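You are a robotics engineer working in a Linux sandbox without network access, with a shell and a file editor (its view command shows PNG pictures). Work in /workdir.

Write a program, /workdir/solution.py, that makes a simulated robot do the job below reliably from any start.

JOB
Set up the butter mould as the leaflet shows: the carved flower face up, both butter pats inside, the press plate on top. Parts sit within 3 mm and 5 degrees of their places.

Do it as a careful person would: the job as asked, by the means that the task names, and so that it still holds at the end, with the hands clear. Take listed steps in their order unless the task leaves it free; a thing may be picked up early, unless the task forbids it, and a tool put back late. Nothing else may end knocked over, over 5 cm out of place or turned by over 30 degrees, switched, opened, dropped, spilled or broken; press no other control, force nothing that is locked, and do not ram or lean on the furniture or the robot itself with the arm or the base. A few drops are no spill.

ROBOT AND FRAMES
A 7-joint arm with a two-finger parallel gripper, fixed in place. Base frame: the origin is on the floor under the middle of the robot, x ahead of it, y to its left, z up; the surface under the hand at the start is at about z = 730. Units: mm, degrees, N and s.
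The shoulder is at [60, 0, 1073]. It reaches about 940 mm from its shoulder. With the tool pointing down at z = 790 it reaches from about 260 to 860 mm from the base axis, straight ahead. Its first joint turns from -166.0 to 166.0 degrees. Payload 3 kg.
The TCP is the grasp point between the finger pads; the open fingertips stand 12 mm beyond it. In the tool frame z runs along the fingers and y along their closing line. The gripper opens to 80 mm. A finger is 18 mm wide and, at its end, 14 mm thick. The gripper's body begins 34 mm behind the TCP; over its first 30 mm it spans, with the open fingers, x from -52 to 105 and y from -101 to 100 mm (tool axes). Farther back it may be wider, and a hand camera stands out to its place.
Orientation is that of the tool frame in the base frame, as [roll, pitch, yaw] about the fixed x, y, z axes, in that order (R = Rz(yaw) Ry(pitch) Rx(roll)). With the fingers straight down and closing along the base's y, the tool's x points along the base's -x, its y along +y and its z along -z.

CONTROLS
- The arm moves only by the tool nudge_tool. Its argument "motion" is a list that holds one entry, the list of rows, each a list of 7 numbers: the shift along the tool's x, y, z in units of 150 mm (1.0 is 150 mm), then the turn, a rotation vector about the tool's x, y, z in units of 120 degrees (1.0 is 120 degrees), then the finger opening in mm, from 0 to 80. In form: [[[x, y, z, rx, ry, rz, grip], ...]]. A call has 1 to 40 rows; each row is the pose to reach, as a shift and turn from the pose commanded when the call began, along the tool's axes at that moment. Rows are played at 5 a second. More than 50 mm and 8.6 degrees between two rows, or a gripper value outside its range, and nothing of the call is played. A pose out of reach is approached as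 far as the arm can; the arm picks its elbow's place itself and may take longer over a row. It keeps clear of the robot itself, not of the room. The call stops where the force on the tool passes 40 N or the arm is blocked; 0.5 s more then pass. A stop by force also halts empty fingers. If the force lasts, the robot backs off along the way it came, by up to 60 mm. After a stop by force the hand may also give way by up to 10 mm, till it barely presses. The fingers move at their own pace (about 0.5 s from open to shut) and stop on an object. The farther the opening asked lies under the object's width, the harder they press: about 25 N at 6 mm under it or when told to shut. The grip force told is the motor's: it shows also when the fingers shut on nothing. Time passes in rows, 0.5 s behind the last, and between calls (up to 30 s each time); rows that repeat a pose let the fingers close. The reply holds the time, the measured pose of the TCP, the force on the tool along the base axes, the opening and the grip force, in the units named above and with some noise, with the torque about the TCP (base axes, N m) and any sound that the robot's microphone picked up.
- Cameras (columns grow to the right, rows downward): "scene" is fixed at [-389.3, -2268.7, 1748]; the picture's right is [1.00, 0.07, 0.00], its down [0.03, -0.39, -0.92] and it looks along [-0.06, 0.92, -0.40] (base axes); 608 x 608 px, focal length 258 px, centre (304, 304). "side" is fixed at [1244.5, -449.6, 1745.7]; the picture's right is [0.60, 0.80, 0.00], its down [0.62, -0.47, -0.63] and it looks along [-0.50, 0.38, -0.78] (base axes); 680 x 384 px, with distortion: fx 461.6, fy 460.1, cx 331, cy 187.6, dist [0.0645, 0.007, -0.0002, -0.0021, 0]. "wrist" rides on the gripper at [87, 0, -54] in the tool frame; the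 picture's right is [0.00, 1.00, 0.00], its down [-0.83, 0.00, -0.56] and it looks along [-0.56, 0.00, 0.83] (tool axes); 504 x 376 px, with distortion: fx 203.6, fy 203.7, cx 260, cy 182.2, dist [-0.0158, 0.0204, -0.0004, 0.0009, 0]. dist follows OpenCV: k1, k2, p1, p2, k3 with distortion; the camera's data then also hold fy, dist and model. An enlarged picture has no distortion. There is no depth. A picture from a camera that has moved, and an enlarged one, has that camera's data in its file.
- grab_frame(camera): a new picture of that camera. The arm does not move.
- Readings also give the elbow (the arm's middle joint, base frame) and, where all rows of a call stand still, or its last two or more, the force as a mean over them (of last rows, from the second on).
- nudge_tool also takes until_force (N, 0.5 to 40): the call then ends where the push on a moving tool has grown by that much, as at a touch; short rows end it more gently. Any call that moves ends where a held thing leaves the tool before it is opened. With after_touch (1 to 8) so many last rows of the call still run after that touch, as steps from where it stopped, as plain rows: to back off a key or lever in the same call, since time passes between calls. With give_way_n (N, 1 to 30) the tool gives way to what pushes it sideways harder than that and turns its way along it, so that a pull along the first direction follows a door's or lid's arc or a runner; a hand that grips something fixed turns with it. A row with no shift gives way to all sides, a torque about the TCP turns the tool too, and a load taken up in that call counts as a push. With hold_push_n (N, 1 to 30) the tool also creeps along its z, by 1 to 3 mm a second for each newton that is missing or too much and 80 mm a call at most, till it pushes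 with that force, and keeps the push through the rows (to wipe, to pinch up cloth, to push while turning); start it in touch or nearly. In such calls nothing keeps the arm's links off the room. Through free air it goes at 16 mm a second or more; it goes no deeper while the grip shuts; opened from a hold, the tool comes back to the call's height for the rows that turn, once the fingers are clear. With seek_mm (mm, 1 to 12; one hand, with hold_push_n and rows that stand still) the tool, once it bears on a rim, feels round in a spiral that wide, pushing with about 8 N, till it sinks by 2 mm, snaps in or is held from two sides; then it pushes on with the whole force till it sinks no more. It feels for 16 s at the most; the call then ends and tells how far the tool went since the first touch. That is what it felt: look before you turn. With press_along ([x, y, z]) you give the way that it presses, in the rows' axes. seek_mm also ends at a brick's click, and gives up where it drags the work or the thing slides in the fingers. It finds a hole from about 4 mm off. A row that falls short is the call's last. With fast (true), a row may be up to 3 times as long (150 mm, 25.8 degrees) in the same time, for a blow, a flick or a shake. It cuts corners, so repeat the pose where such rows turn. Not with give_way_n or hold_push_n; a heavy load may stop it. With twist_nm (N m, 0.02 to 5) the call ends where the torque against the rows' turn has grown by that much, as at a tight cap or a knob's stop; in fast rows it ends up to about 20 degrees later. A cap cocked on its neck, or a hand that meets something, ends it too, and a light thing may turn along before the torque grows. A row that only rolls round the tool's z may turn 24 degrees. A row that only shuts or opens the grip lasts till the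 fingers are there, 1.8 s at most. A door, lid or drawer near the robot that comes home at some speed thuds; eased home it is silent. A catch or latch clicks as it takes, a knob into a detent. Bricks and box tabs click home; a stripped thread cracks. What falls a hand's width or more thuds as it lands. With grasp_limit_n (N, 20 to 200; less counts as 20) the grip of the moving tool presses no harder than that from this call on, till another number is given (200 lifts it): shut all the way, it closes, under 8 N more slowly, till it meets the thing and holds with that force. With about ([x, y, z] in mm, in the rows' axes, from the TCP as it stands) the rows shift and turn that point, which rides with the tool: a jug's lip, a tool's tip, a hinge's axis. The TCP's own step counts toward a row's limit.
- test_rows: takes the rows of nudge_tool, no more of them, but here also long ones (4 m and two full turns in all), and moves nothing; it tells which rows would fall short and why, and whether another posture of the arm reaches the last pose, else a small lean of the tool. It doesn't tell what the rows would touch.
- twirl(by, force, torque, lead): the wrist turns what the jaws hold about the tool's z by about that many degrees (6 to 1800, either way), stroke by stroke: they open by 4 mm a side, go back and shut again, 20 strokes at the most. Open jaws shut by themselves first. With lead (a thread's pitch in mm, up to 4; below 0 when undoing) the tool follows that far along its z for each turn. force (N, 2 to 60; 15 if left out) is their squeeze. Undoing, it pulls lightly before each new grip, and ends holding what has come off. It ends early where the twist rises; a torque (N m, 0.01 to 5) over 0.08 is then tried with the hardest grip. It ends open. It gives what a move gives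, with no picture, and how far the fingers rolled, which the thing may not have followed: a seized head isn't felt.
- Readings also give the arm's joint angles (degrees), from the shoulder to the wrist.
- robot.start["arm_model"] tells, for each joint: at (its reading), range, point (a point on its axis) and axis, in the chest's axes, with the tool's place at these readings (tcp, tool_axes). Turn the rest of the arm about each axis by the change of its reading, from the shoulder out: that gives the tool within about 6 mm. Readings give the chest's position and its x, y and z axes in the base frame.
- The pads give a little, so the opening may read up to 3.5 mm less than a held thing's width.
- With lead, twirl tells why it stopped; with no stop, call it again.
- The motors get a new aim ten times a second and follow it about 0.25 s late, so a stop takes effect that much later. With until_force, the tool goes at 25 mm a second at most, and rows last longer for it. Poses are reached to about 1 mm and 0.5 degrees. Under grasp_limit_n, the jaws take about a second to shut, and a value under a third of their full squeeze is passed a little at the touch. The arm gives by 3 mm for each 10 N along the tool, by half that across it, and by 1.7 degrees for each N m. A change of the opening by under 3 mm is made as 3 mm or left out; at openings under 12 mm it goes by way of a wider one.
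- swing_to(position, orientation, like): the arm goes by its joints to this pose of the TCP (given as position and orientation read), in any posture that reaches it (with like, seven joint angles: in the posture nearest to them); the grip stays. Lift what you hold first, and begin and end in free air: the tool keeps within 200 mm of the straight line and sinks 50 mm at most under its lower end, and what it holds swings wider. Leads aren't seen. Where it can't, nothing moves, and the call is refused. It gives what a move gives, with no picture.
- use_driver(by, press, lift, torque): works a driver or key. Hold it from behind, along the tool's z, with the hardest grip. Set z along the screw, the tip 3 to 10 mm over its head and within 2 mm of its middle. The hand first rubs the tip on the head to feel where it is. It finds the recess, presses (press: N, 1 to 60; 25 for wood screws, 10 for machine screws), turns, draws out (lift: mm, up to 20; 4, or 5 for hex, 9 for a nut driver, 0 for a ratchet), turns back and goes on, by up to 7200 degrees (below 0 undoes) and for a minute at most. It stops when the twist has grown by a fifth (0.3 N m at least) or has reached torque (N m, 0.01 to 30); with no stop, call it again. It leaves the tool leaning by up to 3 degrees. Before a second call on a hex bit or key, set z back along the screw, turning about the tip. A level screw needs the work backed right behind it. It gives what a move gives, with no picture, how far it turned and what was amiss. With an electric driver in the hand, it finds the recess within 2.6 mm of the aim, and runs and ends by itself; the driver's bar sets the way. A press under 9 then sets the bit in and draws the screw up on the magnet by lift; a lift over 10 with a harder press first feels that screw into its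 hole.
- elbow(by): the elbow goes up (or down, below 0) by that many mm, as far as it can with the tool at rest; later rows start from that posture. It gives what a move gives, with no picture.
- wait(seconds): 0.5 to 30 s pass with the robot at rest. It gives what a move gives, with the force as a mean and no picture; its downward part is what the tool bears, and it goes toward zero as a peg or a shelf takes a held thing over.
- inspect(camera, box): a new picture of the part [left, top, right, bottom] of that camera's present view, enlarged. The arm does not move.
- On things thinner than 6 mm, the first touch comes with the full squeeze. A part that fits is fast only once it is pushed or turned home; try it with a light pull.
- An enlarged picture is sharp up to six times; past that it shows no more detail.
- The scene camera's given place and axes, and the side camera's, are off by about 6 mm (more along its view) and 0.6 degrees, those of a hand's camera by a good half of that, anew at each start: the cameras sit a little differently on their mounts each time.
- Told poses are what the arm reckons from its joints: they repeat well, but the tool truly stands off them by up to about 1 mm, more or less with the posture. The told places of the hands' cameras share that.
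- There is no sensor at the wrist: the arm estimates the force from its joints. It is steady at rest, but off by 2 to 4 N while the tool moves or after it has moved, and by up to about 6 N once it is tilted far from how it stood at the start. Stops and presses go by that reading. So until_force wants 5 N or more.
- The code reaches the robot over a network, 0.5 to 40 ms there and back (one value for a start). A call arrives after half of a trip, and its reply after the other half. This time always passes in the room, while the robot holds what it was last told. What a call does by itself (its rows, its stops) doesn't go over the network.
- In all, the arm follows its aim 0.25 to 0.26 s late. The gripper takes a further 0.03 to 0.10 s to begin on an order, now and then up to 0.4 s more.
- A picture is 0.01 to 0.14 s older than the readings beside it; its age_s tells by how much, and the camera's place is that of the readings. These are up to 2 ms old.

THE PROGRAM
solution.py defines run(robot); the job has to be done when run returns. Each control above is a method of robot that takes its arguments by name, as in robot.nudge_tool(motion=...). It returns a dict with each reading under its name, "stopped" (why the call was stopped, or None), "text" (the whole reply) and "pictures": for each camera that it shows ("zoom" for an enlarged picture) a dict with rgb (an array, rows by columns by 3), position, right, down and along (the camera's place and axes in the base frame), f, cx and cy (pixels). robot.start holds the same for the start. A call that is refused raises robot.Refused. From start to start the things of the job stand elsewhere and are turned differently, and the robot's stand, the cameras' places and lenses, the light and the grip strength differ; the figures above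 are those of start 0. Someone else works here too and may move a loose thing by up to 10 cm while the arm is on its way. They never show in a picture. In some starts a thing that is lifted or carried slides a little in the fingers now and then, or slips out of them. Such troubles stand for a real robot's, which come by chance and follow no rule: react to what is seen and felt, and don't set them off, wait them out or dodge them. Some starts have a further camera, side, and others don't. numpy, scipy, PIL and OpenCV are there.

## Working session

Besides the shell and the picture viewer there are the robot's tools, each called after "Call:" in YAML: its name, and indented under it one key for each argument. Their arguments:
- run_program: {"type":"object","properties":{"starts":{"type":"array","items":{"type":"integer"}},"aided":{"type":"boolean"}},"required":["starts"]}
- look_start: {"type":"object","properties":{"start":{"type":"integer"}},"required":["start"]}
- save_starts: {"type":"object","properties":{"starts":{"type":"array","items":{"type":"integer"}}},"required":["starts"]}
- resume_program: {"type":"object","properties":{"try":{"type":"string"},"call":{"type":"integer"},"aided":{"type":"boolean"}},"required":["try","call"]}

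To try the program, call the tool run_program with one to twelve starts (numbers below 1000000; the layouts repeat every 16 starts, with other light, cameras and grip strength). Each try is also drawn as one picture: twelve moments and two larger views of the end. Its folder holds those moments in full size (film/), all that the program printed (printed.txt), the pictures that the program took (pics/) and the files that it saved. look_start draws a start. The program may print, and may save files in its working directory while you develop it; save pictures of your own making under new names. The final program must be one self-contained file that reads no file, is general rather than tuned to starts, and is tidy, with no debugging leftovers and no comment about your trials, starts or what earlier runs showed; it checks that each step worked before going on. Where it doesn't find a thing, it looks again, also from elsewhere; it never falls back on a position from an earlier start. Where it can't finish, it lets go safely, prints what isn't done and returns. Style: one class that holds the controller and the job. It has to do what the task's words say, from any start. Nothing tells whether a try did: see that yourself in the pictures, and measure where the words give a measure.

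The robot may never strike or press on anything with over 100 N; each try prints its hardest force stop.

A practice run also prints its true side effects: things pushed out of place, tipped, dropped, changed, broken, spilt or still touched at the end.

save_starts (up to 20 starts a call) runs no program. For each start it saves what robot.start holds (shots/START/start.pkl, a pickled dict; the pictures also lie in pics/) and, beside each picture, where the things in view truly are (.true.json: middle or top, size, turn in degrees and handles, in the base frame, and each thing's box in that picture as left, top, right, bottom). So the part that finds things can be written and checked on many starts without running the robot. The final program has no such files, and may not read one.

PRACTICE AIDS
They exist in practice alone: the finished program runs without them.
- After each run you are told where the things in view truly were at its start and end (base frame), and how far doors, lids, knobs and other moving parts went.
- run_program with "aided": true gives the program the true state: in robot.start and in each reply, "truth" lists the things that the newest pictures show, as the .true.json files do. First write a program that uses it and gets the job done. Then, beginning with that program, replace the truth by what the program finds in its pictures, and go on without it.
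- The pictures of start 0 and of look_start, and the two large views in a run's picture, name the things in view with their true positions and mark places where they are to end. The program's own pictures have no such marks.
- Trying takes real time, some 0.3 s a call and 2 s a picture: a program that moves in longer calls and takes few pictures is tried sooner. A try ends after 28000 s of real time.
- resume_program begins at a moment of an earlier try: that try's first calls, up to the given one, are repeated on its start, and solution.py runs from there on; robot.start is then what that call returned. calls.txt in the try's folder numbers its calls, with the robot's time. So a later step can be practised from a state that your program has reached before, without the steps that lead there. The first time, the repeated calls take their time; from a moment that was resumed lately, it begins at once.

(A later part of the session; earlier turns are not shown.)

```bash
cd /workdir && ls && wc -l src/*.py && cat build.sh && cat src/geo.py
```

```text
build.sh
old
pics
runs
shots
solution.py
src
start0
tmp
   113 src/dev.py
   398 src/fit.py
   257 src/geo.py
   727 src/job.py
   314 src/plan.py
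   115 src/survey_dev.py
  1924 total
#!/bin/bash
cd /workdir; cat src/geo.py src/fit.py src/plan.py src/job.py > solution.py
[ "$1" = final ] || cat src/dev.py >> solution.py
[ "$1" = drop ] && echo "DROPS = $2" >> solution.py
python3 -c "import ast;ast.parse(open('solution.py').read())"
"""Sets up the butter mould as the leaflet shows, guided by the wrist camera and by touch.

Lengths are in mm and angles in degrees; poses are 4 x 4 matrices. A part's origin is the middle
of its underside. The mould's frame is the sole's: x along it, y towards the leaflet, z up.
A body is a record of a shape and its pose.
"""
from functools import lru_cache
from itertools import permutations, product
from types import SimpleNamespace as Record

import cv2
import numpy as np
from numpy.linalg import inv as inverse
from scipy.ndimage import gaussian_filter1d, maximum_filter1d
from scipy.optimize import least_squares
from scipy.spatial.transform import Rotation

UP = np.array([0.0, 0.0, 1.0])
X, Y, Z = np.eye(3)
BOTH = (1, -1)


# ---------------------------------------------------------------- poses

def pose(position=(0, 0, 0), rotation=None):
    matrix = np.eye(4)
    matrix[:3, 3] = position
    if rotation is not None:
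        matrix[:3, :3] = rotation
    return matrix


def shift(x=0.0, y=0.0, z=0.0):
    return pose((x, y, z))


def turn(axis, angle):
    return pose(rotation=Rotation.from_euler(axis, angle, degrees=True).as_matrix())


def carry(frame, points):
    return np.asarray(points, float) @ frame[:3, :3].T + frame[:3, 3]


def from_step(step):
    """The pose of a shift and a rotation vector, given as six numbers."""
    return pose(step[:3], Rotation.from_rotvec(step[3:], degrees=True).as_matrix())


def to_step(frame):
    return np.r_[frame[:3, 3], Rotation.from_matrix(frame[:3, :3]).as_rotvec(degrees=True)]


def apart(first, second):
    """The distance and the angle between two poses."""
    return np.linalg.norm(to_step(inverse(first) @ second).reshape(2, 3), axis=1)


def unit(vectors):
    return vectors / np.maximum(np.linalg.norm(vectors, axis=-1, keepdims=True), 1e-9)


def dot(first, second):
    return (first * second).sum(-1, keepdims=True)


def heading(vectors):
    return np.degrees(np.arctan2(vectors[..., 1], vectors[..., 0]))


def wrap(angle):
    return (angle + 180) % 360 - 180


def upward_axis(place):
    """The axis of a frame that points up the most, with its sign."""
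    axis = np.abs(place[2, :3]).argmax()
    return np.eye(3)[axis] * np.sign(place[2, axis])


def levelled(place, point, axis=None):
    """A frame turned about a point till one of its axes, by default the most upward, points straight up."""
    righting = Rotation.align_vectors([UP], [place[:3, :3] @ (upward_axis(place) if axis is None else axis)])[0]
    return pose(point, righting.as_matrix()) @ pose(-point) @ place


def lattice(*axes):
    """All combinations of the given values, one to a row."""
    return np.stack(np.meshgrid(*axes, indexing="ij"), -1).reshape(-1, len(axes)).astype(float)


# ---------------------------------------------------------------- shapes made of boxes

def box(x0, x1, y0, y1, z0, z1):
    return np.sort(np.array([[x0, y0, z0], [x1, y1, z1]], float), axis=0)


def bounds_of(boxes):
    return np.array([boxes[:, 0].min(0), boxes[:, 1].max(0)])


def inside(points, boxes):
    return ((points[..., None, :] > boxes[:, 0]) & (points[..., None, :] < boxes[:, 1])).all(-1).any(-1)


def ray_spans(starts, rays, boxes):
    """How far along each ray it enters and leaves each box."""
    enter, leave = -np.inf, np.inf
    for axis in range(3):
        start, ray = starts[..., axis, None], rays[..., axis, None]
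        first, second = ((boxes[:, end, axis] - start) / np.where(np.abs(ray) < 1e-9, 1e-9, ray) for end in (0, 1))
        enter, leave = np.maximum(enter, np.minimum(first, second)), np.minimum(leave, np.maximum(first, second))
    return enter, leave


def surface(boxes, spacing):
    """Points on the outer faces of a set of boxes, and the normals there."""
    points, normals = [], []
    for corners, axis, end in product(boxes, range(3), range(2)):
        lines = [np.linspace(low, high, int(np.ceil((high - low) / spacing)) + 1) for low, high in corners.T]
        lines[axis] = corners[end, axis:axis + 1]
        points.append(lattice(*lines))
        normals.append(np.tile(np.eye(3)[axis] * (2 * end - 1), (len(points[-1]), 1)))
    points, normals = np.vstack(points), np.vstack(normals)
    outer = ~inside(points + 0.1 * normals, boxes + [[-0.01], [0.01]])
    return points[outer], normals[outer]


def outer_edges(grid, filled, bevel, spacing):
    """Points along the convex edges of a grid's filled cells: place, direction and both normals."""
    edges, axes = [], np.eye(3)
    for along in range(3):
        first, second = (along + 1) % 3, (along + 2) % 3
        padded = np.pad(filled.transpose(first, second, along), 1)
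        for i, j, a, b in product(range(len(grid[first])), range(len(grid[second])), range(2), range(2)):
            around = padded[i:i + 2, j:j + 2]
            convex = around[a, b] & (around.sum((0, 1)) == 1)
            for low, high in grid[along][np.flatnonzero(np.diff(convex))].reshape(-1, 2):
                low, high = low + bevel + 0.5, high - bevel - 0.5
                count = int(np.clip(round((high - low) / spacing), 3, 40))
                for at in low + (np.arange(count) + 0.5) / count * (high - low):
                    point = grid[first][i] * axes[first] + grid[second][j] * axes[second] + at * axes[along]
                    edges.append([point, axes[along], (1 - 2 * a) * axes[first], (1 - 2 * b) * axes[second]])
    return np.array(edges)


def make_shape(solid, cuts=(), extras=(), bevel=1.0, spacing=3.0):
    """The shape of a box less some cuts. Extras hide and collide, but give no edges to fit."""
    every = np.array([solid, *cuts])
    grid = [np.unique(every[:, :, axis]) for axis in range(3)]
    cells = np.stack(np.meshgrid(*[(line[1:] + line[:-1]) / 2 for line in grid], indexing="ij"), -1)
    filled = ~inside(cells, every[1:])
    boxes, left = [], filled.copy()
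    while left.any():
        low = np.argwhere(left)[0]
        high = low + 1
        for axis, more in enumerate(np.eye(3, dtype=int)):
            while high[axis] < left.shape[axis] and filled[tuple(map(slice, low, high + more))].all():
                high += more
        left[tuple(map(slice, low, high))] = False
        boxes.append([[grid[axis][i] for axis, i in enumerate(end)] for end in (low, high)])
    skin, normals = surface(np.array(boxes), 2 * spacing)
    boxes = np.array([*boxes, *extras])
    return Record(boxes=boxes, bevel=bevel, edges=outer_edges(grid, filled, bevel, spacing), skin=skin,
                  normals=normals, middle=solid.mean(0), bounds=bounds_of(boxes))


def joined(shapes, places):
    """One shape made of several that stand square to each other."""
    boxes, edges = [], []
    for shape, place in zip(shapes, places):
        boxes.append(np.sort(carry(place, shape.boxes), axis=1))
        if shape.bevel < 2:
            edges.append(shape.edges @ place[:3, :3].T + np.outer([1, 0, 0, 0], place[:3, 3]))
    boxes = np.vstack(boxes)
    return Record(boxes=boxes, bevel=0.6, edges=np.vstack(edges), middle=shapes[0].middle, bounds=bounds_of(boxes))


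def corners_of(body):
    return carry(body.pose, lattice(*body.shape.bounds.T))


def middle_of(body):
    return carry(body.pose, body.shape.middle)


def distance_between(first, second):
    return np.linalg.norm(middle_of(first) - middle_of(second))


def resting(shape, rotation, foot):
    """The pose of a shape, so turned, with its middle over a point and its lowest corner level with that."""
    depth = ((shape.skin - shape.middle) @ rotation[2, :3]).min()
    return pose(foot - depth * UP) @ rotation @ pose(-shape.middle)


# ---------------------------------------------------------------- the things of the job

TABLE_HEIGHT, BOARD_THICKNESS = 730.0, 10.0
WORK_BOARD = make_shape(box(-380, 380, -140, 140, -BOARD_THICKNESS, 0), spacing=20, bevel=0.3,
                        extras=[box(-325, -185, 3, 107, 0, 16), box(-343, -237, -99, -51, 0, 16)])
LEAFLET = make_shape(box(-210, 210, 0, 3, 0, 305), extras=[box(-210, 210, 3, 150, 0, 305)], bevel=0, spacing=6)
LEAFLET_ZONE = make_shape(box(-350, 350, -18, 160, 0, 320), spacing=100)
LEAFLET_PLACE = shift(0, 170, -BOARD_THICKNESS) @ turn("x", -30)
SOLE = make_shape(box(-125, 125, -65, 65, 0, 30), [box(-101, 101, 27 * s, 41 * s, 20, 30) for s in BOTH],
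                  [box(28 * s, 36 * s, -4, 4, 30, 36) for s in BOTH], bevel=0.3, spacing=4)
KNOB_HEIGHT = 42.0
SHAPES = {
    "flower": make_shape(box(-53, 53, -27, 27, 0, 14)),
    "side": make_shape(box(-100, 100, -6, 6, 0, 76),
                       [box(75 * s, 93 * s, -6, 6, 64, 76) for s in BOTH]
                       + [box(53.5 * s, 65.5 * s, 1, 6, 0, 76) for s in BOTH]),
    "end": make_shape(box(-5, 5, -32.5, 32.5, 0, 66)),
    "clamp": make_shape(box(-8, 8, -53, 53, 0, 52), [box(-8, 8, -41, 41, 0, 24)]),
    "pat": make_shape(box(-24.5, 24.5, -25, 25, 0, 42), bevel=5),
    "press": make_shape(box(-53, 53, -27, 27, 2, 16),
                        extras=[box(-45, 45, -19, 19, 0, 2), box(-8, 8, -8, 8, 16, 28), box(-16, 16, -16, 16, 28, 54)]),
}

# The range of tints of each thing's lit faces, less the sole's. Tints are differences of logarithms: hue (red and
# blue against green, which neither shade nor glare changes), paleness (blue against red) and light (green).
COLOURS = {
    "flower": box(-0.19, -0.06, 0.16, 0.5, 0.35, 1.1),
    "side": box(-0.14, -0.04, 0.1, 0.45, 0.3, 1.1),
    "end": box(0.08, 0.18, -0.15, 0.35, -1.1, 0.2),
    "clamp": box(0.6, 1.15, -0.5, 0.2, -1.3, 0.1),
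    "pat": box(-0.6, -0.38, -0.25, 0.15, 0.3, 1.2),
    "press": box(-0.16, -0.06, 0.12, 0.4, 0.25, 1.0),
    "knob": box(0.05, 0.2, 0.0, 0.4, -1.2, 0.1),
}
IN_SHADE = box(-0.1, 0.1, -0.3, 0.1, -2, 0.5)
PALE_WOOD = ("flower", "side", "press")


# The turns about its middle that leave a part as it was, and those that change it only a little.
SAME = {"flower": ["z"], "side": [], "end": ["z", "x", "y"], "clamp": ["z"], "pat": ["z", "x", "y"], "press": ["z"]}
NEARLY_SAME = {"flower": [("x", 180)], "side": [("z", 180)], "end": [("x", 90)], "pat": [("z", 90)]}
NEARLY_SQUARE = ("end", "pat")


def own_turns(kind, turns):
    """No turn, and the given ones about a part's middle."""
    middle = pose(SHAPES[kind].middle)
    return [np.eye(4), *(middle @ turn(*one) @ inverse(middle) for one in turns)]


def alike(kind):
    return own_turns(kind, [(axis, 180) for axis in SAME[kind]])


def upright(part):
    return any((part.pose @ turned)[2, 2] > 0.75 for turned in alike(part.kind))


def stance_of(part):
    """A turn that lays a part level and square, with the same side up as now."""
    return pose(rotation=Rotation.align_vectors([UP], [upward_axis(part.pose)])[0].as_matrix())
```

```bash
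cd /workdir && cat src/fit.py
```

```text
# ---------------------------------------------------------------- the hand

def hand_boxes(gap, lens):
    """The hand in the tool frame, for a finger opening and the camera's place."""
    half = gap / 2
    boxes = [box(-18, 18, -101, 101, -46, -34), box(-23, 23, -101, 101, -75, -46),
             box(-33, 33, -101, 101, -112, -75), box(-55, 55, -70, 70, -260, -112),
             box(-52, -30, -16, 16, -82, -46), box(23, 80, -6, 6, -102, -68)]
    for s in BOTH:
        boxes += [box(-9, 9, s * half, s * (half + 14), -7, 12),
                  box(-10, 10, s * (half + 6), s * (half + 19), -15, -7),
                  box(-11, 11, s * (half + 10), s * (half + 25), -34, -15)]
    return np.array([*boxes, box(-13, 21, -13, 13, -30, 6) + lens])


# ---------------------------------------------------------------- fitting shapes to pictures

def project(view, points):
    seen = carry(inverse(view.camera), points)
    return view.centre + view.f * seen[..., :2] / np.maximum(seen[..., 2:], 1.0)


def sample(image, pixels):
    """The image's values at a 2-D array of pixels; zero outside the picture."""
    pixels = pixels.astype(np.float32)
    return cv2.remap(image, pixels[..., 0], pixels[..., 1], cv2.INTER_LINEAR)


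def values_at(view, image, points):
    """An image's values at points that its view shows."""
    columns, rows = np.rint(project(view, points)).astype(int).T
    return image[rows, columns]


def likeness(tints, colour):
    """How well each tint fits a colour, from 0 to 1."""
    return np.exp(-0.5 * np.square((tints - np.clip(tints, *colour)) / (0.03, 0.06, 0.08)).sum(-1)).astype(np.float32)


def visible(view, points, bodies):
    """Tells which points the view shows, given the bodies that may hide them."""
    pixels = project(view, points)
    shown = ((pixels > 6) & (pixels < np.array(view.image.shape[1::-1]) - 7)).all(1)
    for body in [*bodies, view.hand]:
        back = inverse(body.pose)
        eye, hidden = carry(back, view.camera[:3, 3]), np.flatnonzero(shown)
        for boxes in (body.shape.bounds[None], body.shape.boxes):
            if len(hidden):
                enter, leave = ray_spans(eye, carry(back, points[hidden]) - eye, boxes)
                hidden = hidden[((enter < leave) & (enter < 1) & (leave > 0)).any(1)]
        shown[hidden] = False
    return shown


def outline(view, shape, place, frame, bodies):
    """The edges of a shape that a view shows.

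    For each edge point: its pixel, the outward normal there, how far it moves along that normal
    for a step of the shape in the given frame, the pixels per mm, and how much it counts.
    """
    corner, along, face1, face2 = shape.edges.transpose(1, 0, 2)
    outward = unit(face1 + face2)
    core = corner - shape.bevel * (face1 + face2)
    sight = unit(carry(inverse(place), view.camera[:3, 3]) - core)
    facing = np.array([(sight * face1).sum(1), (sight * face2).sum(1)])
    rim = facing.min(0) < 0.05
    grazing = unit(np.cross(along, sight))
    grazing *= np.sign((grazing * outward).sum(1))[:, None]
    points = carry(place, core + shape.bevel * np.where(rim[:, None], grazing, outward))
    keep = (facing.max(0) > 0.08) & (np.abs((sight * along).sum(1)) < 0.97) & (rim | (shape.bevel < 2))
    keep[keep] = visible(view, carry(place, (corner + 0.5 * outward)[keep]),
                         [*bodies, Record(shape=shape, pose=place)])
    points, to_camera = points[keep], view.camera[:3, :3]
    seen = carry(inverse(view.camera), points)
    along = along[keep] @ place[:3, :3].T @ to_camera
    tangent = unit(along[:, :2] - seen[:, :2] / seen[:, 2:] * along[:, 2:])
    normal = np.c_[-tangent[:, 1], tangent[:, 0]]
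    scale = view.f / seen[:, 2]
    pull = np.c_[normal, -(normal * seen[:, :2]).sum(1) / seen[:, 2]] @ to_camera.T * scale[:, None]
    sign = np.where((pull @ place[:3, :3] * outward[keep]).sum(1) < 0, -1.0, 1.0)[:, None]
    pull = sign * pull @ frame[:3, :3]
    slope = np.c_[pull, np.radians(np.cross(carry(inverse(frame), points), pull))]
    lit = ((np.array([face1, face2]) @ place[2, :3] > 0.6) & (facing > 0.08)).any(0)
    return Record(view=view, pixels=project(view, points), normal=sign * normal, slope=slope, scale=scale,
                  weight=np.select([lit & rim, lit, rim], [1.0, 0.7, 0.5], 0.25)[keep])


def outlines(views, shape, place, frame, bodies):
    lines = [outline(view, shape, place, frame, bodies) for view in views]
    return [line for line in lines if len(line.pixels) > 2]


def edge_strength(line, reach):
    """The colour step at each whole-pixel offset up to reach along an outline's normals, and its peaks."""
    offsets = np.arange(-reach - 1, reach + 2.0)[None, :, None] * line.normal[:, None]
    aside = line.normal[:, None, ::-1] * [-1, 1]
    limit = np.array(line.view.image.shape[1::-1]) - 1
    colours = sum(sample(line.view.image, np.clip(line.pixels[:, None] + offsets + k * aside, 0, limit))
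                  for k in (-2, 0, 2)) / 3
    level = gaussian_filter1d(colours, 6, axis=1)[:, 1:-1] + 20
    strength = np.linalg.norm((colours[:, 2:] - colours[:, :-2]) / level, axis=-1) / 2
    peak = strength >= maximum_filter1d(strength, 3, axis=1)
    peak[:, [0, -1]] = False
    return strength, peak * strength ** 2 / (strength ** 2 + 0.02 ** 2)


def search(views, shape, place, frame, spread, bodies, rounds=(3000, 1200, 600, 600, 400, 400)):
    """Tries many steps of the given spread; returns the pose whose edges meet the most, and its score."""
    random = np.random.default_rng(0)
    lines = outlines(views, shape, place, frame, bodies)
    if not lines:
        return place, 0.0
    slope = np.vstack([line.slope for line in lines]).astype(np.float32)
    scale = np.median(np.concatenate([line.scale for line in lines]))
    weight = np.concatenate([line.weight for line in lines])
    reach = int(np.clip(3 * np.linalg.norm(slope * spread, axis=1).max(), 6, 90))
    peaks = np.vstack([edge_strength(line, reach)[1] for line in lines])
    peaks = np.pad(peaks - 0.5 * gaussian_filter1d(peaks, 4 * scale, axis=1), ((0, 0), (1, 1)))
    mean, cover = np.zeros(6), np.diag(np.square(spread))
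    for count in rounds:
        width = np.sqrt(np.median((slope @ cover * slope).sum(1)))
        blur = max(0.3 * width, 0.4 * scale, 1.0)
        field = np.minimum(gaussian_filter1d(peaks, blur, axis=1) * blur * 2.5, 1.0)
        steps = random.multivariate_normal(mean, cover, count)
        index = np.clip(np.rint(steps.astype(np.float32) @ slope.T).astype(int) + reach + 1, 0, 2 * reach + 2)
        met = field[np.arange(len(slope)), index] @ weight / (weight.sum() + 4)
        score = met - 0.004 * ((steps / spread) ** 2).sum(1)
        best = steps[np.argsort(-score)[:25]]
        mean, cover = best[:8].mean(0), np.cov(best.T) + 0.1 * cover
    return frame @ from_step(best[0]) @ inverse(frame) @ place, score.max()


def refine(views, shape, place, expected, frame, spread, bodies):
    """Draws the shape onto the nearest edges, held to the expected pose by the given spread.

    Returns a body, with the share of its outline that lies on edges, the mean distance that is left
    to them and the fit's information matrix.
    """
    support, error, points, information = 0.0, 1.0, 0, np.zeros((6, 6))
    hold = 1 / np.square(spread)
    for window in (1.5, 1.0, 0.7, 0.6):
        information, pull, hits = np.zeros((6, 6)), np.zeros(6), []
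        for line in outlines(views, shape, place, frame, bodies):
            width = np.maximum(window * line.scale, 1.2)
            reach = int(2 * width.max() + 2)
            strength, peaks = edge_strength(line, reach)
            offsets = np.arange(-reach, reach + 1)
            choice = peaks * np.sqrt(strength) * np.exp(-0.5 * (offsets / width[:, None]) ** 2)
            rows, at = np.arange(len(choice)), choice.argmax(1).clip(1, 2 * reach - 1)
            before, here, after = (strength[rows, at + k] for k in (-1, 0, 1))
            curve = np.minimum(2 * (before + after - 2 * here), -1e-6)
            offset = offsets[at] + np.clip((before - after) / curve, -0.5, 0.5)
            weight = line.weight * peaks[rows, at] / (1 + (offset / width) ** 2) ** 2 / (0.36 * (1 + line.scale ** 2))
            information += line.slope.T @ (line.slope * weight[:, None])
            pull += line.slope.T @ (weight * offset)
            hits.append([peaks[rows, at] * (np.abs(offset) < 1.3 * width), line.weight,
                         np.minimum(np.abs(offset) / line.scale, 1), line.weight * line.scale * peaks[rows, at] + 1e-9])
        if not hits:
            break
        hit, counts, miss, sharpness = np.hstack(hits)
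        support, error, points = np.average(hit, weights=counts), np.average(miss, weights=sharpness), len(hit)
        strayed = to_step(inverse(frame) @ place @ inverse(expected) @ frame)
        step = np.linalg.solve(information + np.diag(hold), pull - hold * strayed)
        place = frame @ from_step(step) @ inverse(frame) @ place
    return Record(shape=shape, pose=place, support=support, error=error, points=points, information=information)


def fit(views, shape, expected, spread, bodies, frame=None):
    """Finds a shape near its expected pose. The spread tells how far off that may be, along and
    about the axes of the frame, which is the shape's own at its middle if none is given."""
    frame = expected @ pose(shape.middle) if frame is None else frame
    spread = np.array(spread, float)
    places = [search(views, shape, expected, frame, spread, bodies)[0]]
    if spread.max() > 3:
        narrow = np.minimum(spread, np.maximum(spread / 4, 1))
        places = [search(views, shape, place, frame, narrow, bodies)[0] for place in (*places, expected)]
    fits = [refine(views, shape, place, expected, frame, spread, bodies) for place in places]
    return max(fits, key=lambda found: (found.support - 0.3 * found.error) * min(found.points, 50))


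def calibrate(views, sole):
    """The camera's true place on its mount and the sole's pose, from views of the sole from all round."""
    fits = [fit([view], SOLE, sole, (6, 6, 4, 0.5, 0.5, 1.5), [], sole) for view in views]
    fits = [(view, refine([view], SOLE, found.pose, found.pose, sole, (10, 10, 10, 3, 3, 3), []))
            for view, found in zip(views, fits) if found.support > 0.5]
    if len(fits) < 4:
        return None
    wobble = np.diag(np.square([0.3, 0.3, 0.3, 0.05, 0.05, 0.05]))
    weights = [np.linalg.cholesky(np.linalg.inv(4 * np.linalg.inv(found.information + 1e-3 * np.eye(6)) + wobble)).T
               for _, found in fits]

    def misfit(steps):
        mount, back = from_step(steps[:6]), inverse(sole @ from_step(steps[6:]))
        errors = [weight @ to_step(back @ view.told @ mount @ inverse(view.camera) @ found.pose)
                  for weight, (view, found) in zip(weights, fits)]
        height = sole[2, 3] + steps[8] - TABLE_HEIGHT - BOARD_THICKNESS
        return np.concatenate([*errors, steps[:6] / [4, 4, 4, 0.4, 0.4, 0.4], steps[9:11] / 0.05, [height / 2]])

    steps = least_squares(misfit, np.zeros(12), loss="soft_l1", f_scale=2).x
    return from_step(steps[:6]), sole @ from_step(steps[6:])


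# ---------------------------------------------------------------- finding things

def find_work_board(view):
    """The best match for the blue work board in a view, and the share of it that matches."""
    cell, level = 5.0, TABLE_HEIGHT + BOARD_THICKNESS
    line = np.arange(-1200, 1200, cell)
    pixels = project(view, lattice(line, line, [level])).reshape(len(line), -1, 2)
    tint = view.tints[..., 1]
    fingers = carry(view.hand.pose, lattice([11], (-60, -56, 56, 60), range(-32, -16, 2)))
    blue = np.clip((tint - np.median(values_at(view, tint, fingers)) - 0.12) / 0.15, 0, 1).astype(np.float32)
    blue, other = sample(blue, pixels), sample(1 - blue, pixels)
    near = np.arange(-420, 421, cell)
    best = (-np.inf, None)
    for yaw in range(0, 180, 3):
        x, y, _ = np.abs(carry(turn("z", -yaw), lattice(near, near, [0]))).T.reshape(3, len(near), -1)
        kernel = np.select([(x < 125) & (y < 65), (x < 380) & (y < 140), (x < 405) & (y < 175)], [-0.5, 1, -0.6])
        score = (cv2.filter2D(blue, -1, kernel, borderType=cv2.BORDER_CONSTANT)
                 - 0.3 * cv2.filter2D(other, -1, kernel.clip(0), borderType=cv2.BORDER_CONSTANT))
        if score.max() > best[0]:
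            middle = line[list(np.unravel_index(score.argmax(), score.shape))]
            facing_away = abs(wrap(yaw + 90 - heading(middle))) < 90
            best = score.max(), shift(*middle, level) @ turn("z", yaw if facing_away else yaw - 180)
    return best[1], best[0] * cell ** 2 / (760 * 280)


def camera_pose(picture):
    axes = Rotation.from_matrix(np.array([picture["right"], picture["down"], picture["along"]]).T)
    return pose(picture["position"], axes.as_matrix())


def upward_tints(views, body, bodies):
    """The colours of a body's upward faces, for each view that shows them."""
    shape = body.shape
    points = shape.skin + 0.3 * shape.normals
    within = inside(shape.skin - 4 * shape.normals, shape.boxes + [[0.5], [-0.5]])
    points = carry(body.pose, points[within & (shape.normals @ body.pose[2, :3] > 0.6)])
    tints = [values_at(view, view.tints, points[visible(view, points, [*bodies, body])]) for view in views]
    return [some for some in tints if len(some) > 3]


def carving_agrees(views, body, bodies):
    """Whether the flower shows on the side of the plate that should carry it, and not on the other."""
    verdicts = []
    for view, (height, outward) in product(views, ((14.3, 1), (-0.3, -1))):
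        points = carry(body.pose, lattice(range(-20, 21, 2), range(-20, 21, 2), [height]))
        shown = visible(view, points, [*bodies, body])
        if shown.mean() > 0.5 and outward * unit(view.camera[:3, 3] - points[0]) @ body.pose[:3, 2] > 0.35:
            light = values_at(view, view.tints[..., 2], points[shown])
            verdicts.append(((light < np.percentile(light, 70) - 0.25).mean() > 0.08) == (outward > 0))
    return 2 * sum(verdicts) >= len(verdicts)


def knob_match(views, place, bodies):
    """How well the colours fit a knob on a plate at a pose, from 0 to 1."""
    points = carry(place, lattice((-7, 0, 7), (-7, 0, 7), (KNOB_HEIGHT - 4, KNOB_HEIGHT + 4)))
    tints = np.vstack([values_at(view, view.tints, points[visible(view, points, bodies)]) for view in views])
    return likeness(tints, COLOURS["knob"]).sum() / max(len(tints), 1)


def marks_agree(kind, views, body, bodies):
    """Tells the two plates apart, and the flower plate's two faces, by knob and carving."""
    if kind != "flower":
        return kind != "press" or knob_match(views, body.pose, bodies) > 0.25
    level = [body.pose @ turned for turned in own_turns(kind, NEARLY_SAME[kind]) if (body.pose @ turned)[2, 2] > 0.9]
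    return carving_agrees(views, body, bodies) and all(knob_match(views, place, bodies) < 0.4 for place in level)


def colour_match(kind, views, body, bodies):
    """How well the colours at a body's place fit a kind of part, from 0 to 1."""
    return max((likeness(some, COLOURS[kind]).mean() for some in upward_tints(views, body, bodies)), default=0.0)


def add_depth(view, bodies):
    """Notes in a view which point of the known bodies or the table each pixel should show, and its depth."""
    size, eye = view.image.shape[:2], view.camera[:3, 3]
    rays = (lattice(*map(range, size))[:, ::-1] - view.centre) / view.f @ view.camera[:3, :2].T + view.camera[:3, 2]
    rays = rays.reshape(*size, 3).astype(np.float32)
    sparse = rays[::2, ::2]
    depth = (eye[2] - TABLE_HEIGHT) / np.maximum(-sparse[..., 2], 0.05)
    for body in [*bodies, view.hand]:
        back = inverse(body.pose)
        start, ways = carry(back, eye), sparse @ back[:3, :3].T
        near = np.less(*ray_spans(start, ways, body.shape.bounds[None]))[..., 0]
        enter, leave = ray_spans(start, ways[near], body.shape.boxes)
        depth[near] = np.minimum(depth[near], np.where((enter < leave) & (enter > 0), enter, np.inf).min(1))
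    view.depth = cv2.resize(depth.astype(np.float32), size[::-1], interpolation=cv2.INTER_NEAREST)
    view.points = eye + view.depth[..., None] * rays


def depth_of(view, points):
    return (points - view.camera[:3, 3]) @ view.camera[:3, 2]


def evidence(kind, view, earlier):
    """For each pixel, from -1 to 1, whether it shows a part of a kind that is not yet known.

    That is told by colour, and by what has changed wherever an earlier view shows the same surface.
    """
    like = likeness(view.tints, COLOURS[kind])
    if kind in PALE_WOOD:
        window = np.ones([int(100 * view.f / (view.camera[2, 3] - TABLE_HEIGHT))] * 2, np.uint8)
        like *= np.clip(cv2.morphologyEx(view.tints[..., 2], cv2.MORPH_TOPHAT, window) / 0.1 - 1.4, 0, 1)
    if earlier is None:
        return 1.4 * like - 0.4
    pixels = project(earlier, view.points)
    same = np.abs(sample(earlier.depth, pixels) - depth_of(earlier, view.points)) < 6
    change = np.linalg.norm(view.tints - sample(earlier.tints, pixels), axis=-1)
    change = cv2.morphologyEx(np.clip(change / 0.15 - 0.8, 0, 1), cv2.MORPH_OPEN, np.ones((3, 3), np.uint8))
    return np.where(same, 1.7 * change * likeness(view.tints, COLOURS[kind] + IN_SHADE) - 0.7, 1.4 * like - 0.4)


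def marked(view, image, points):
    """An image's values at a 2-D array of points; zero where its view can't show them."""
    pixels = project(view, points)
    return sample(image, pixels) * (depth_of(view, points) < sample(view.depth, pixels) + 3)


def coverage(shape, frames, views, maps):
    """How well a shape's silhouette covers maps of evidence, for each of many frames at its middle."""
    some = np.random.default_rng(0).choice(len(shape.skin), 100)
    turns = frames[:, :3, :3].swapaxes(1, 2)
    points, normals = (shape.skin[some] - shape.middle) @ turns + frames[:, None, :3, 3], shape.normals[some] @ turns
    facing = (dot(normals, unit(view.camera[:3, 3] - points))[..., 0].clip(0) for view in views)
    return sum((share * marked(view, image, points)).mean(1) for share, view, image in zip(facing, views, maps))


def scattered(frames, count, spread, random):
    """Each of some frames, followed by frames that are shifted and turned from it at random, count in all."""
    steps = (random.normal(size=(len(frames), count, 6)) * spread * (np.arange(count) > 0)[:, None]).reshape(-1, 6)
    frames = frames.repeat(count, 0)
    frames[:, :3, :3] = Rotation.from_rotvec(steps[:, 3:], degrees=True).as_matrix() @ frames[:, :3, :3]
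    frames[:, :3, 3] += steps[:, :3]
    return frames


def leaders(frames, scores, count):
    """The frames with the best scores, but only a third of them from about one place while others are left."""
    best = frames[np.argsort(-scores)[:1500]]
    near = np.linalg.norm(best[:, None, :3, 3] - best[:, :3, 3], axis=-1) < 45
    return best[np.argsort(np.tril(near, -1).sum(1) >= count / 3, kind="stable")[:count]]


def silhouettes(shape, views, maps, board, fallen):
    """Poses round those in which a shape, upright on the board unless fallen, best covers maps of evidence."""
    random = np.random.default_rng(0)
    low, high = (0, 135) if fallen else (shape.middle[2] - BOARD_THICKNESS, shape.middle[2])
    middles = carry(board, random.uniform((-540, -380, low), (600, 230, high), (400, 500, 3)))
    votes = sum(marked(view, cv2.blur(image, (7, 7)), middles).clip(-0.2) for view, image in zip(views, maps))
    odds = votes.clip(1e-3).ravel() ** 2
    frames = np.array([pose(middle) for middle in random.choice(middles.reshape(-1, 3), 1000, p=odds / odds.sum())])
    freedom = np.array([1, 1, 1, 2, 2, 2] if fallen else [1, 1, 0.2, 0, 0, 2])
    frames = scattered(frames, 16, freedom * (3, 3, 3, 60, 60, 60), random)
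    scores = coverage(shape, frames, views, maps)
    for count, width in ((60, 9), (60, 7), (50, 5), (40, 4), (30, 3), (20, 2), (15, 1.5)):
        frames = scattered(leaders(frames, scores, count), 50, freedom * width, random)
        scores = coverage(shape, frames, views, maps)
        best = scores.reshape(count, 50).argmax(1) + 50 * np.arange(count)
        frames, scores = frames[best], scores[best]
    return scattered(frames[scores > 0.03], 10, freedom * (4, 4, 4, 6, 6, 12), random) @ pose(-shape.middle)


def shortlist(views, shape, guesses, spread, bodies):
    """The few poses, searched for round many guessed ones, whose outlines meet the most edges."""
    for keep in (5 + len(guesses) // 15, 3):
        tried = [search(views, shape, guess, pose(carry(guess, shape.middle)), np.array(spread, float), bodies,
                        (1200, 400, 300, 200)) for guess in guesses]
        guesses = [place for place, _ in sorted(tried, key=lambda trial: -trial[1])[:keep]]
    return guesses


def best_fit(kind, views, guesses, spread, bodies):
    """The best fit of a part near some poses or their near likenesses; None if none looks like the part."""
    shape, found = SHAPES[kind], []
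    for guess, turned in product(guesses, own_turns(kind, NEARLY_SAME.get(kind, []))):
        body = fit(views, shape, guess @ turned, spread, bodies, pose(carry(guess, shape.middle)))
        body.colour = colour_match(kind, views, body, bodies)
        body.score = body.support + 0.3 * body.colour - 0.3 * body.error
        vacant = all(distance_between(body, other) > 9 for other in bodies)
        if vacant and body.support > 0.6 and body.points > 30 and body.colour > 0.4:
            found += [body] if marks_agree(kind, views, body, bodies) else []
    return max(found, key=lambda body: body.score, default=None)


def identify(kind, views, guesses, spread, bodies):
    """Fits a part from the most promising of many guessed poses."""
    return best_fit(kind, views, shortlist(views, SHAPES[kind], guesses, spread, bodies), np.minimum(spread, 3), bodies)


def find_shifted(views, shape, place, bodies):
    """The best fit of a large thing that may have been slid from its place."""
    steps = lattice(range(-120, 121, 30), range(-120, 121, 30), range(-30, 31, 15))
    guesses = [place @ shift(x, y) @ turn("z", yaw) for x, y, yaw in steps if np.hypot(x, y) < 130]
    fits = [fit(views, shape, guess, (4, 4, 1, 0.2, 0.2, 2), bodies)
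            for guess in shortlist(views, shape, guesses, (14, 14, 1, 0.2, 0.2, 6), bodies)]
    return max(fits, key=lambda found: found.support * min(found.points, 100))
```

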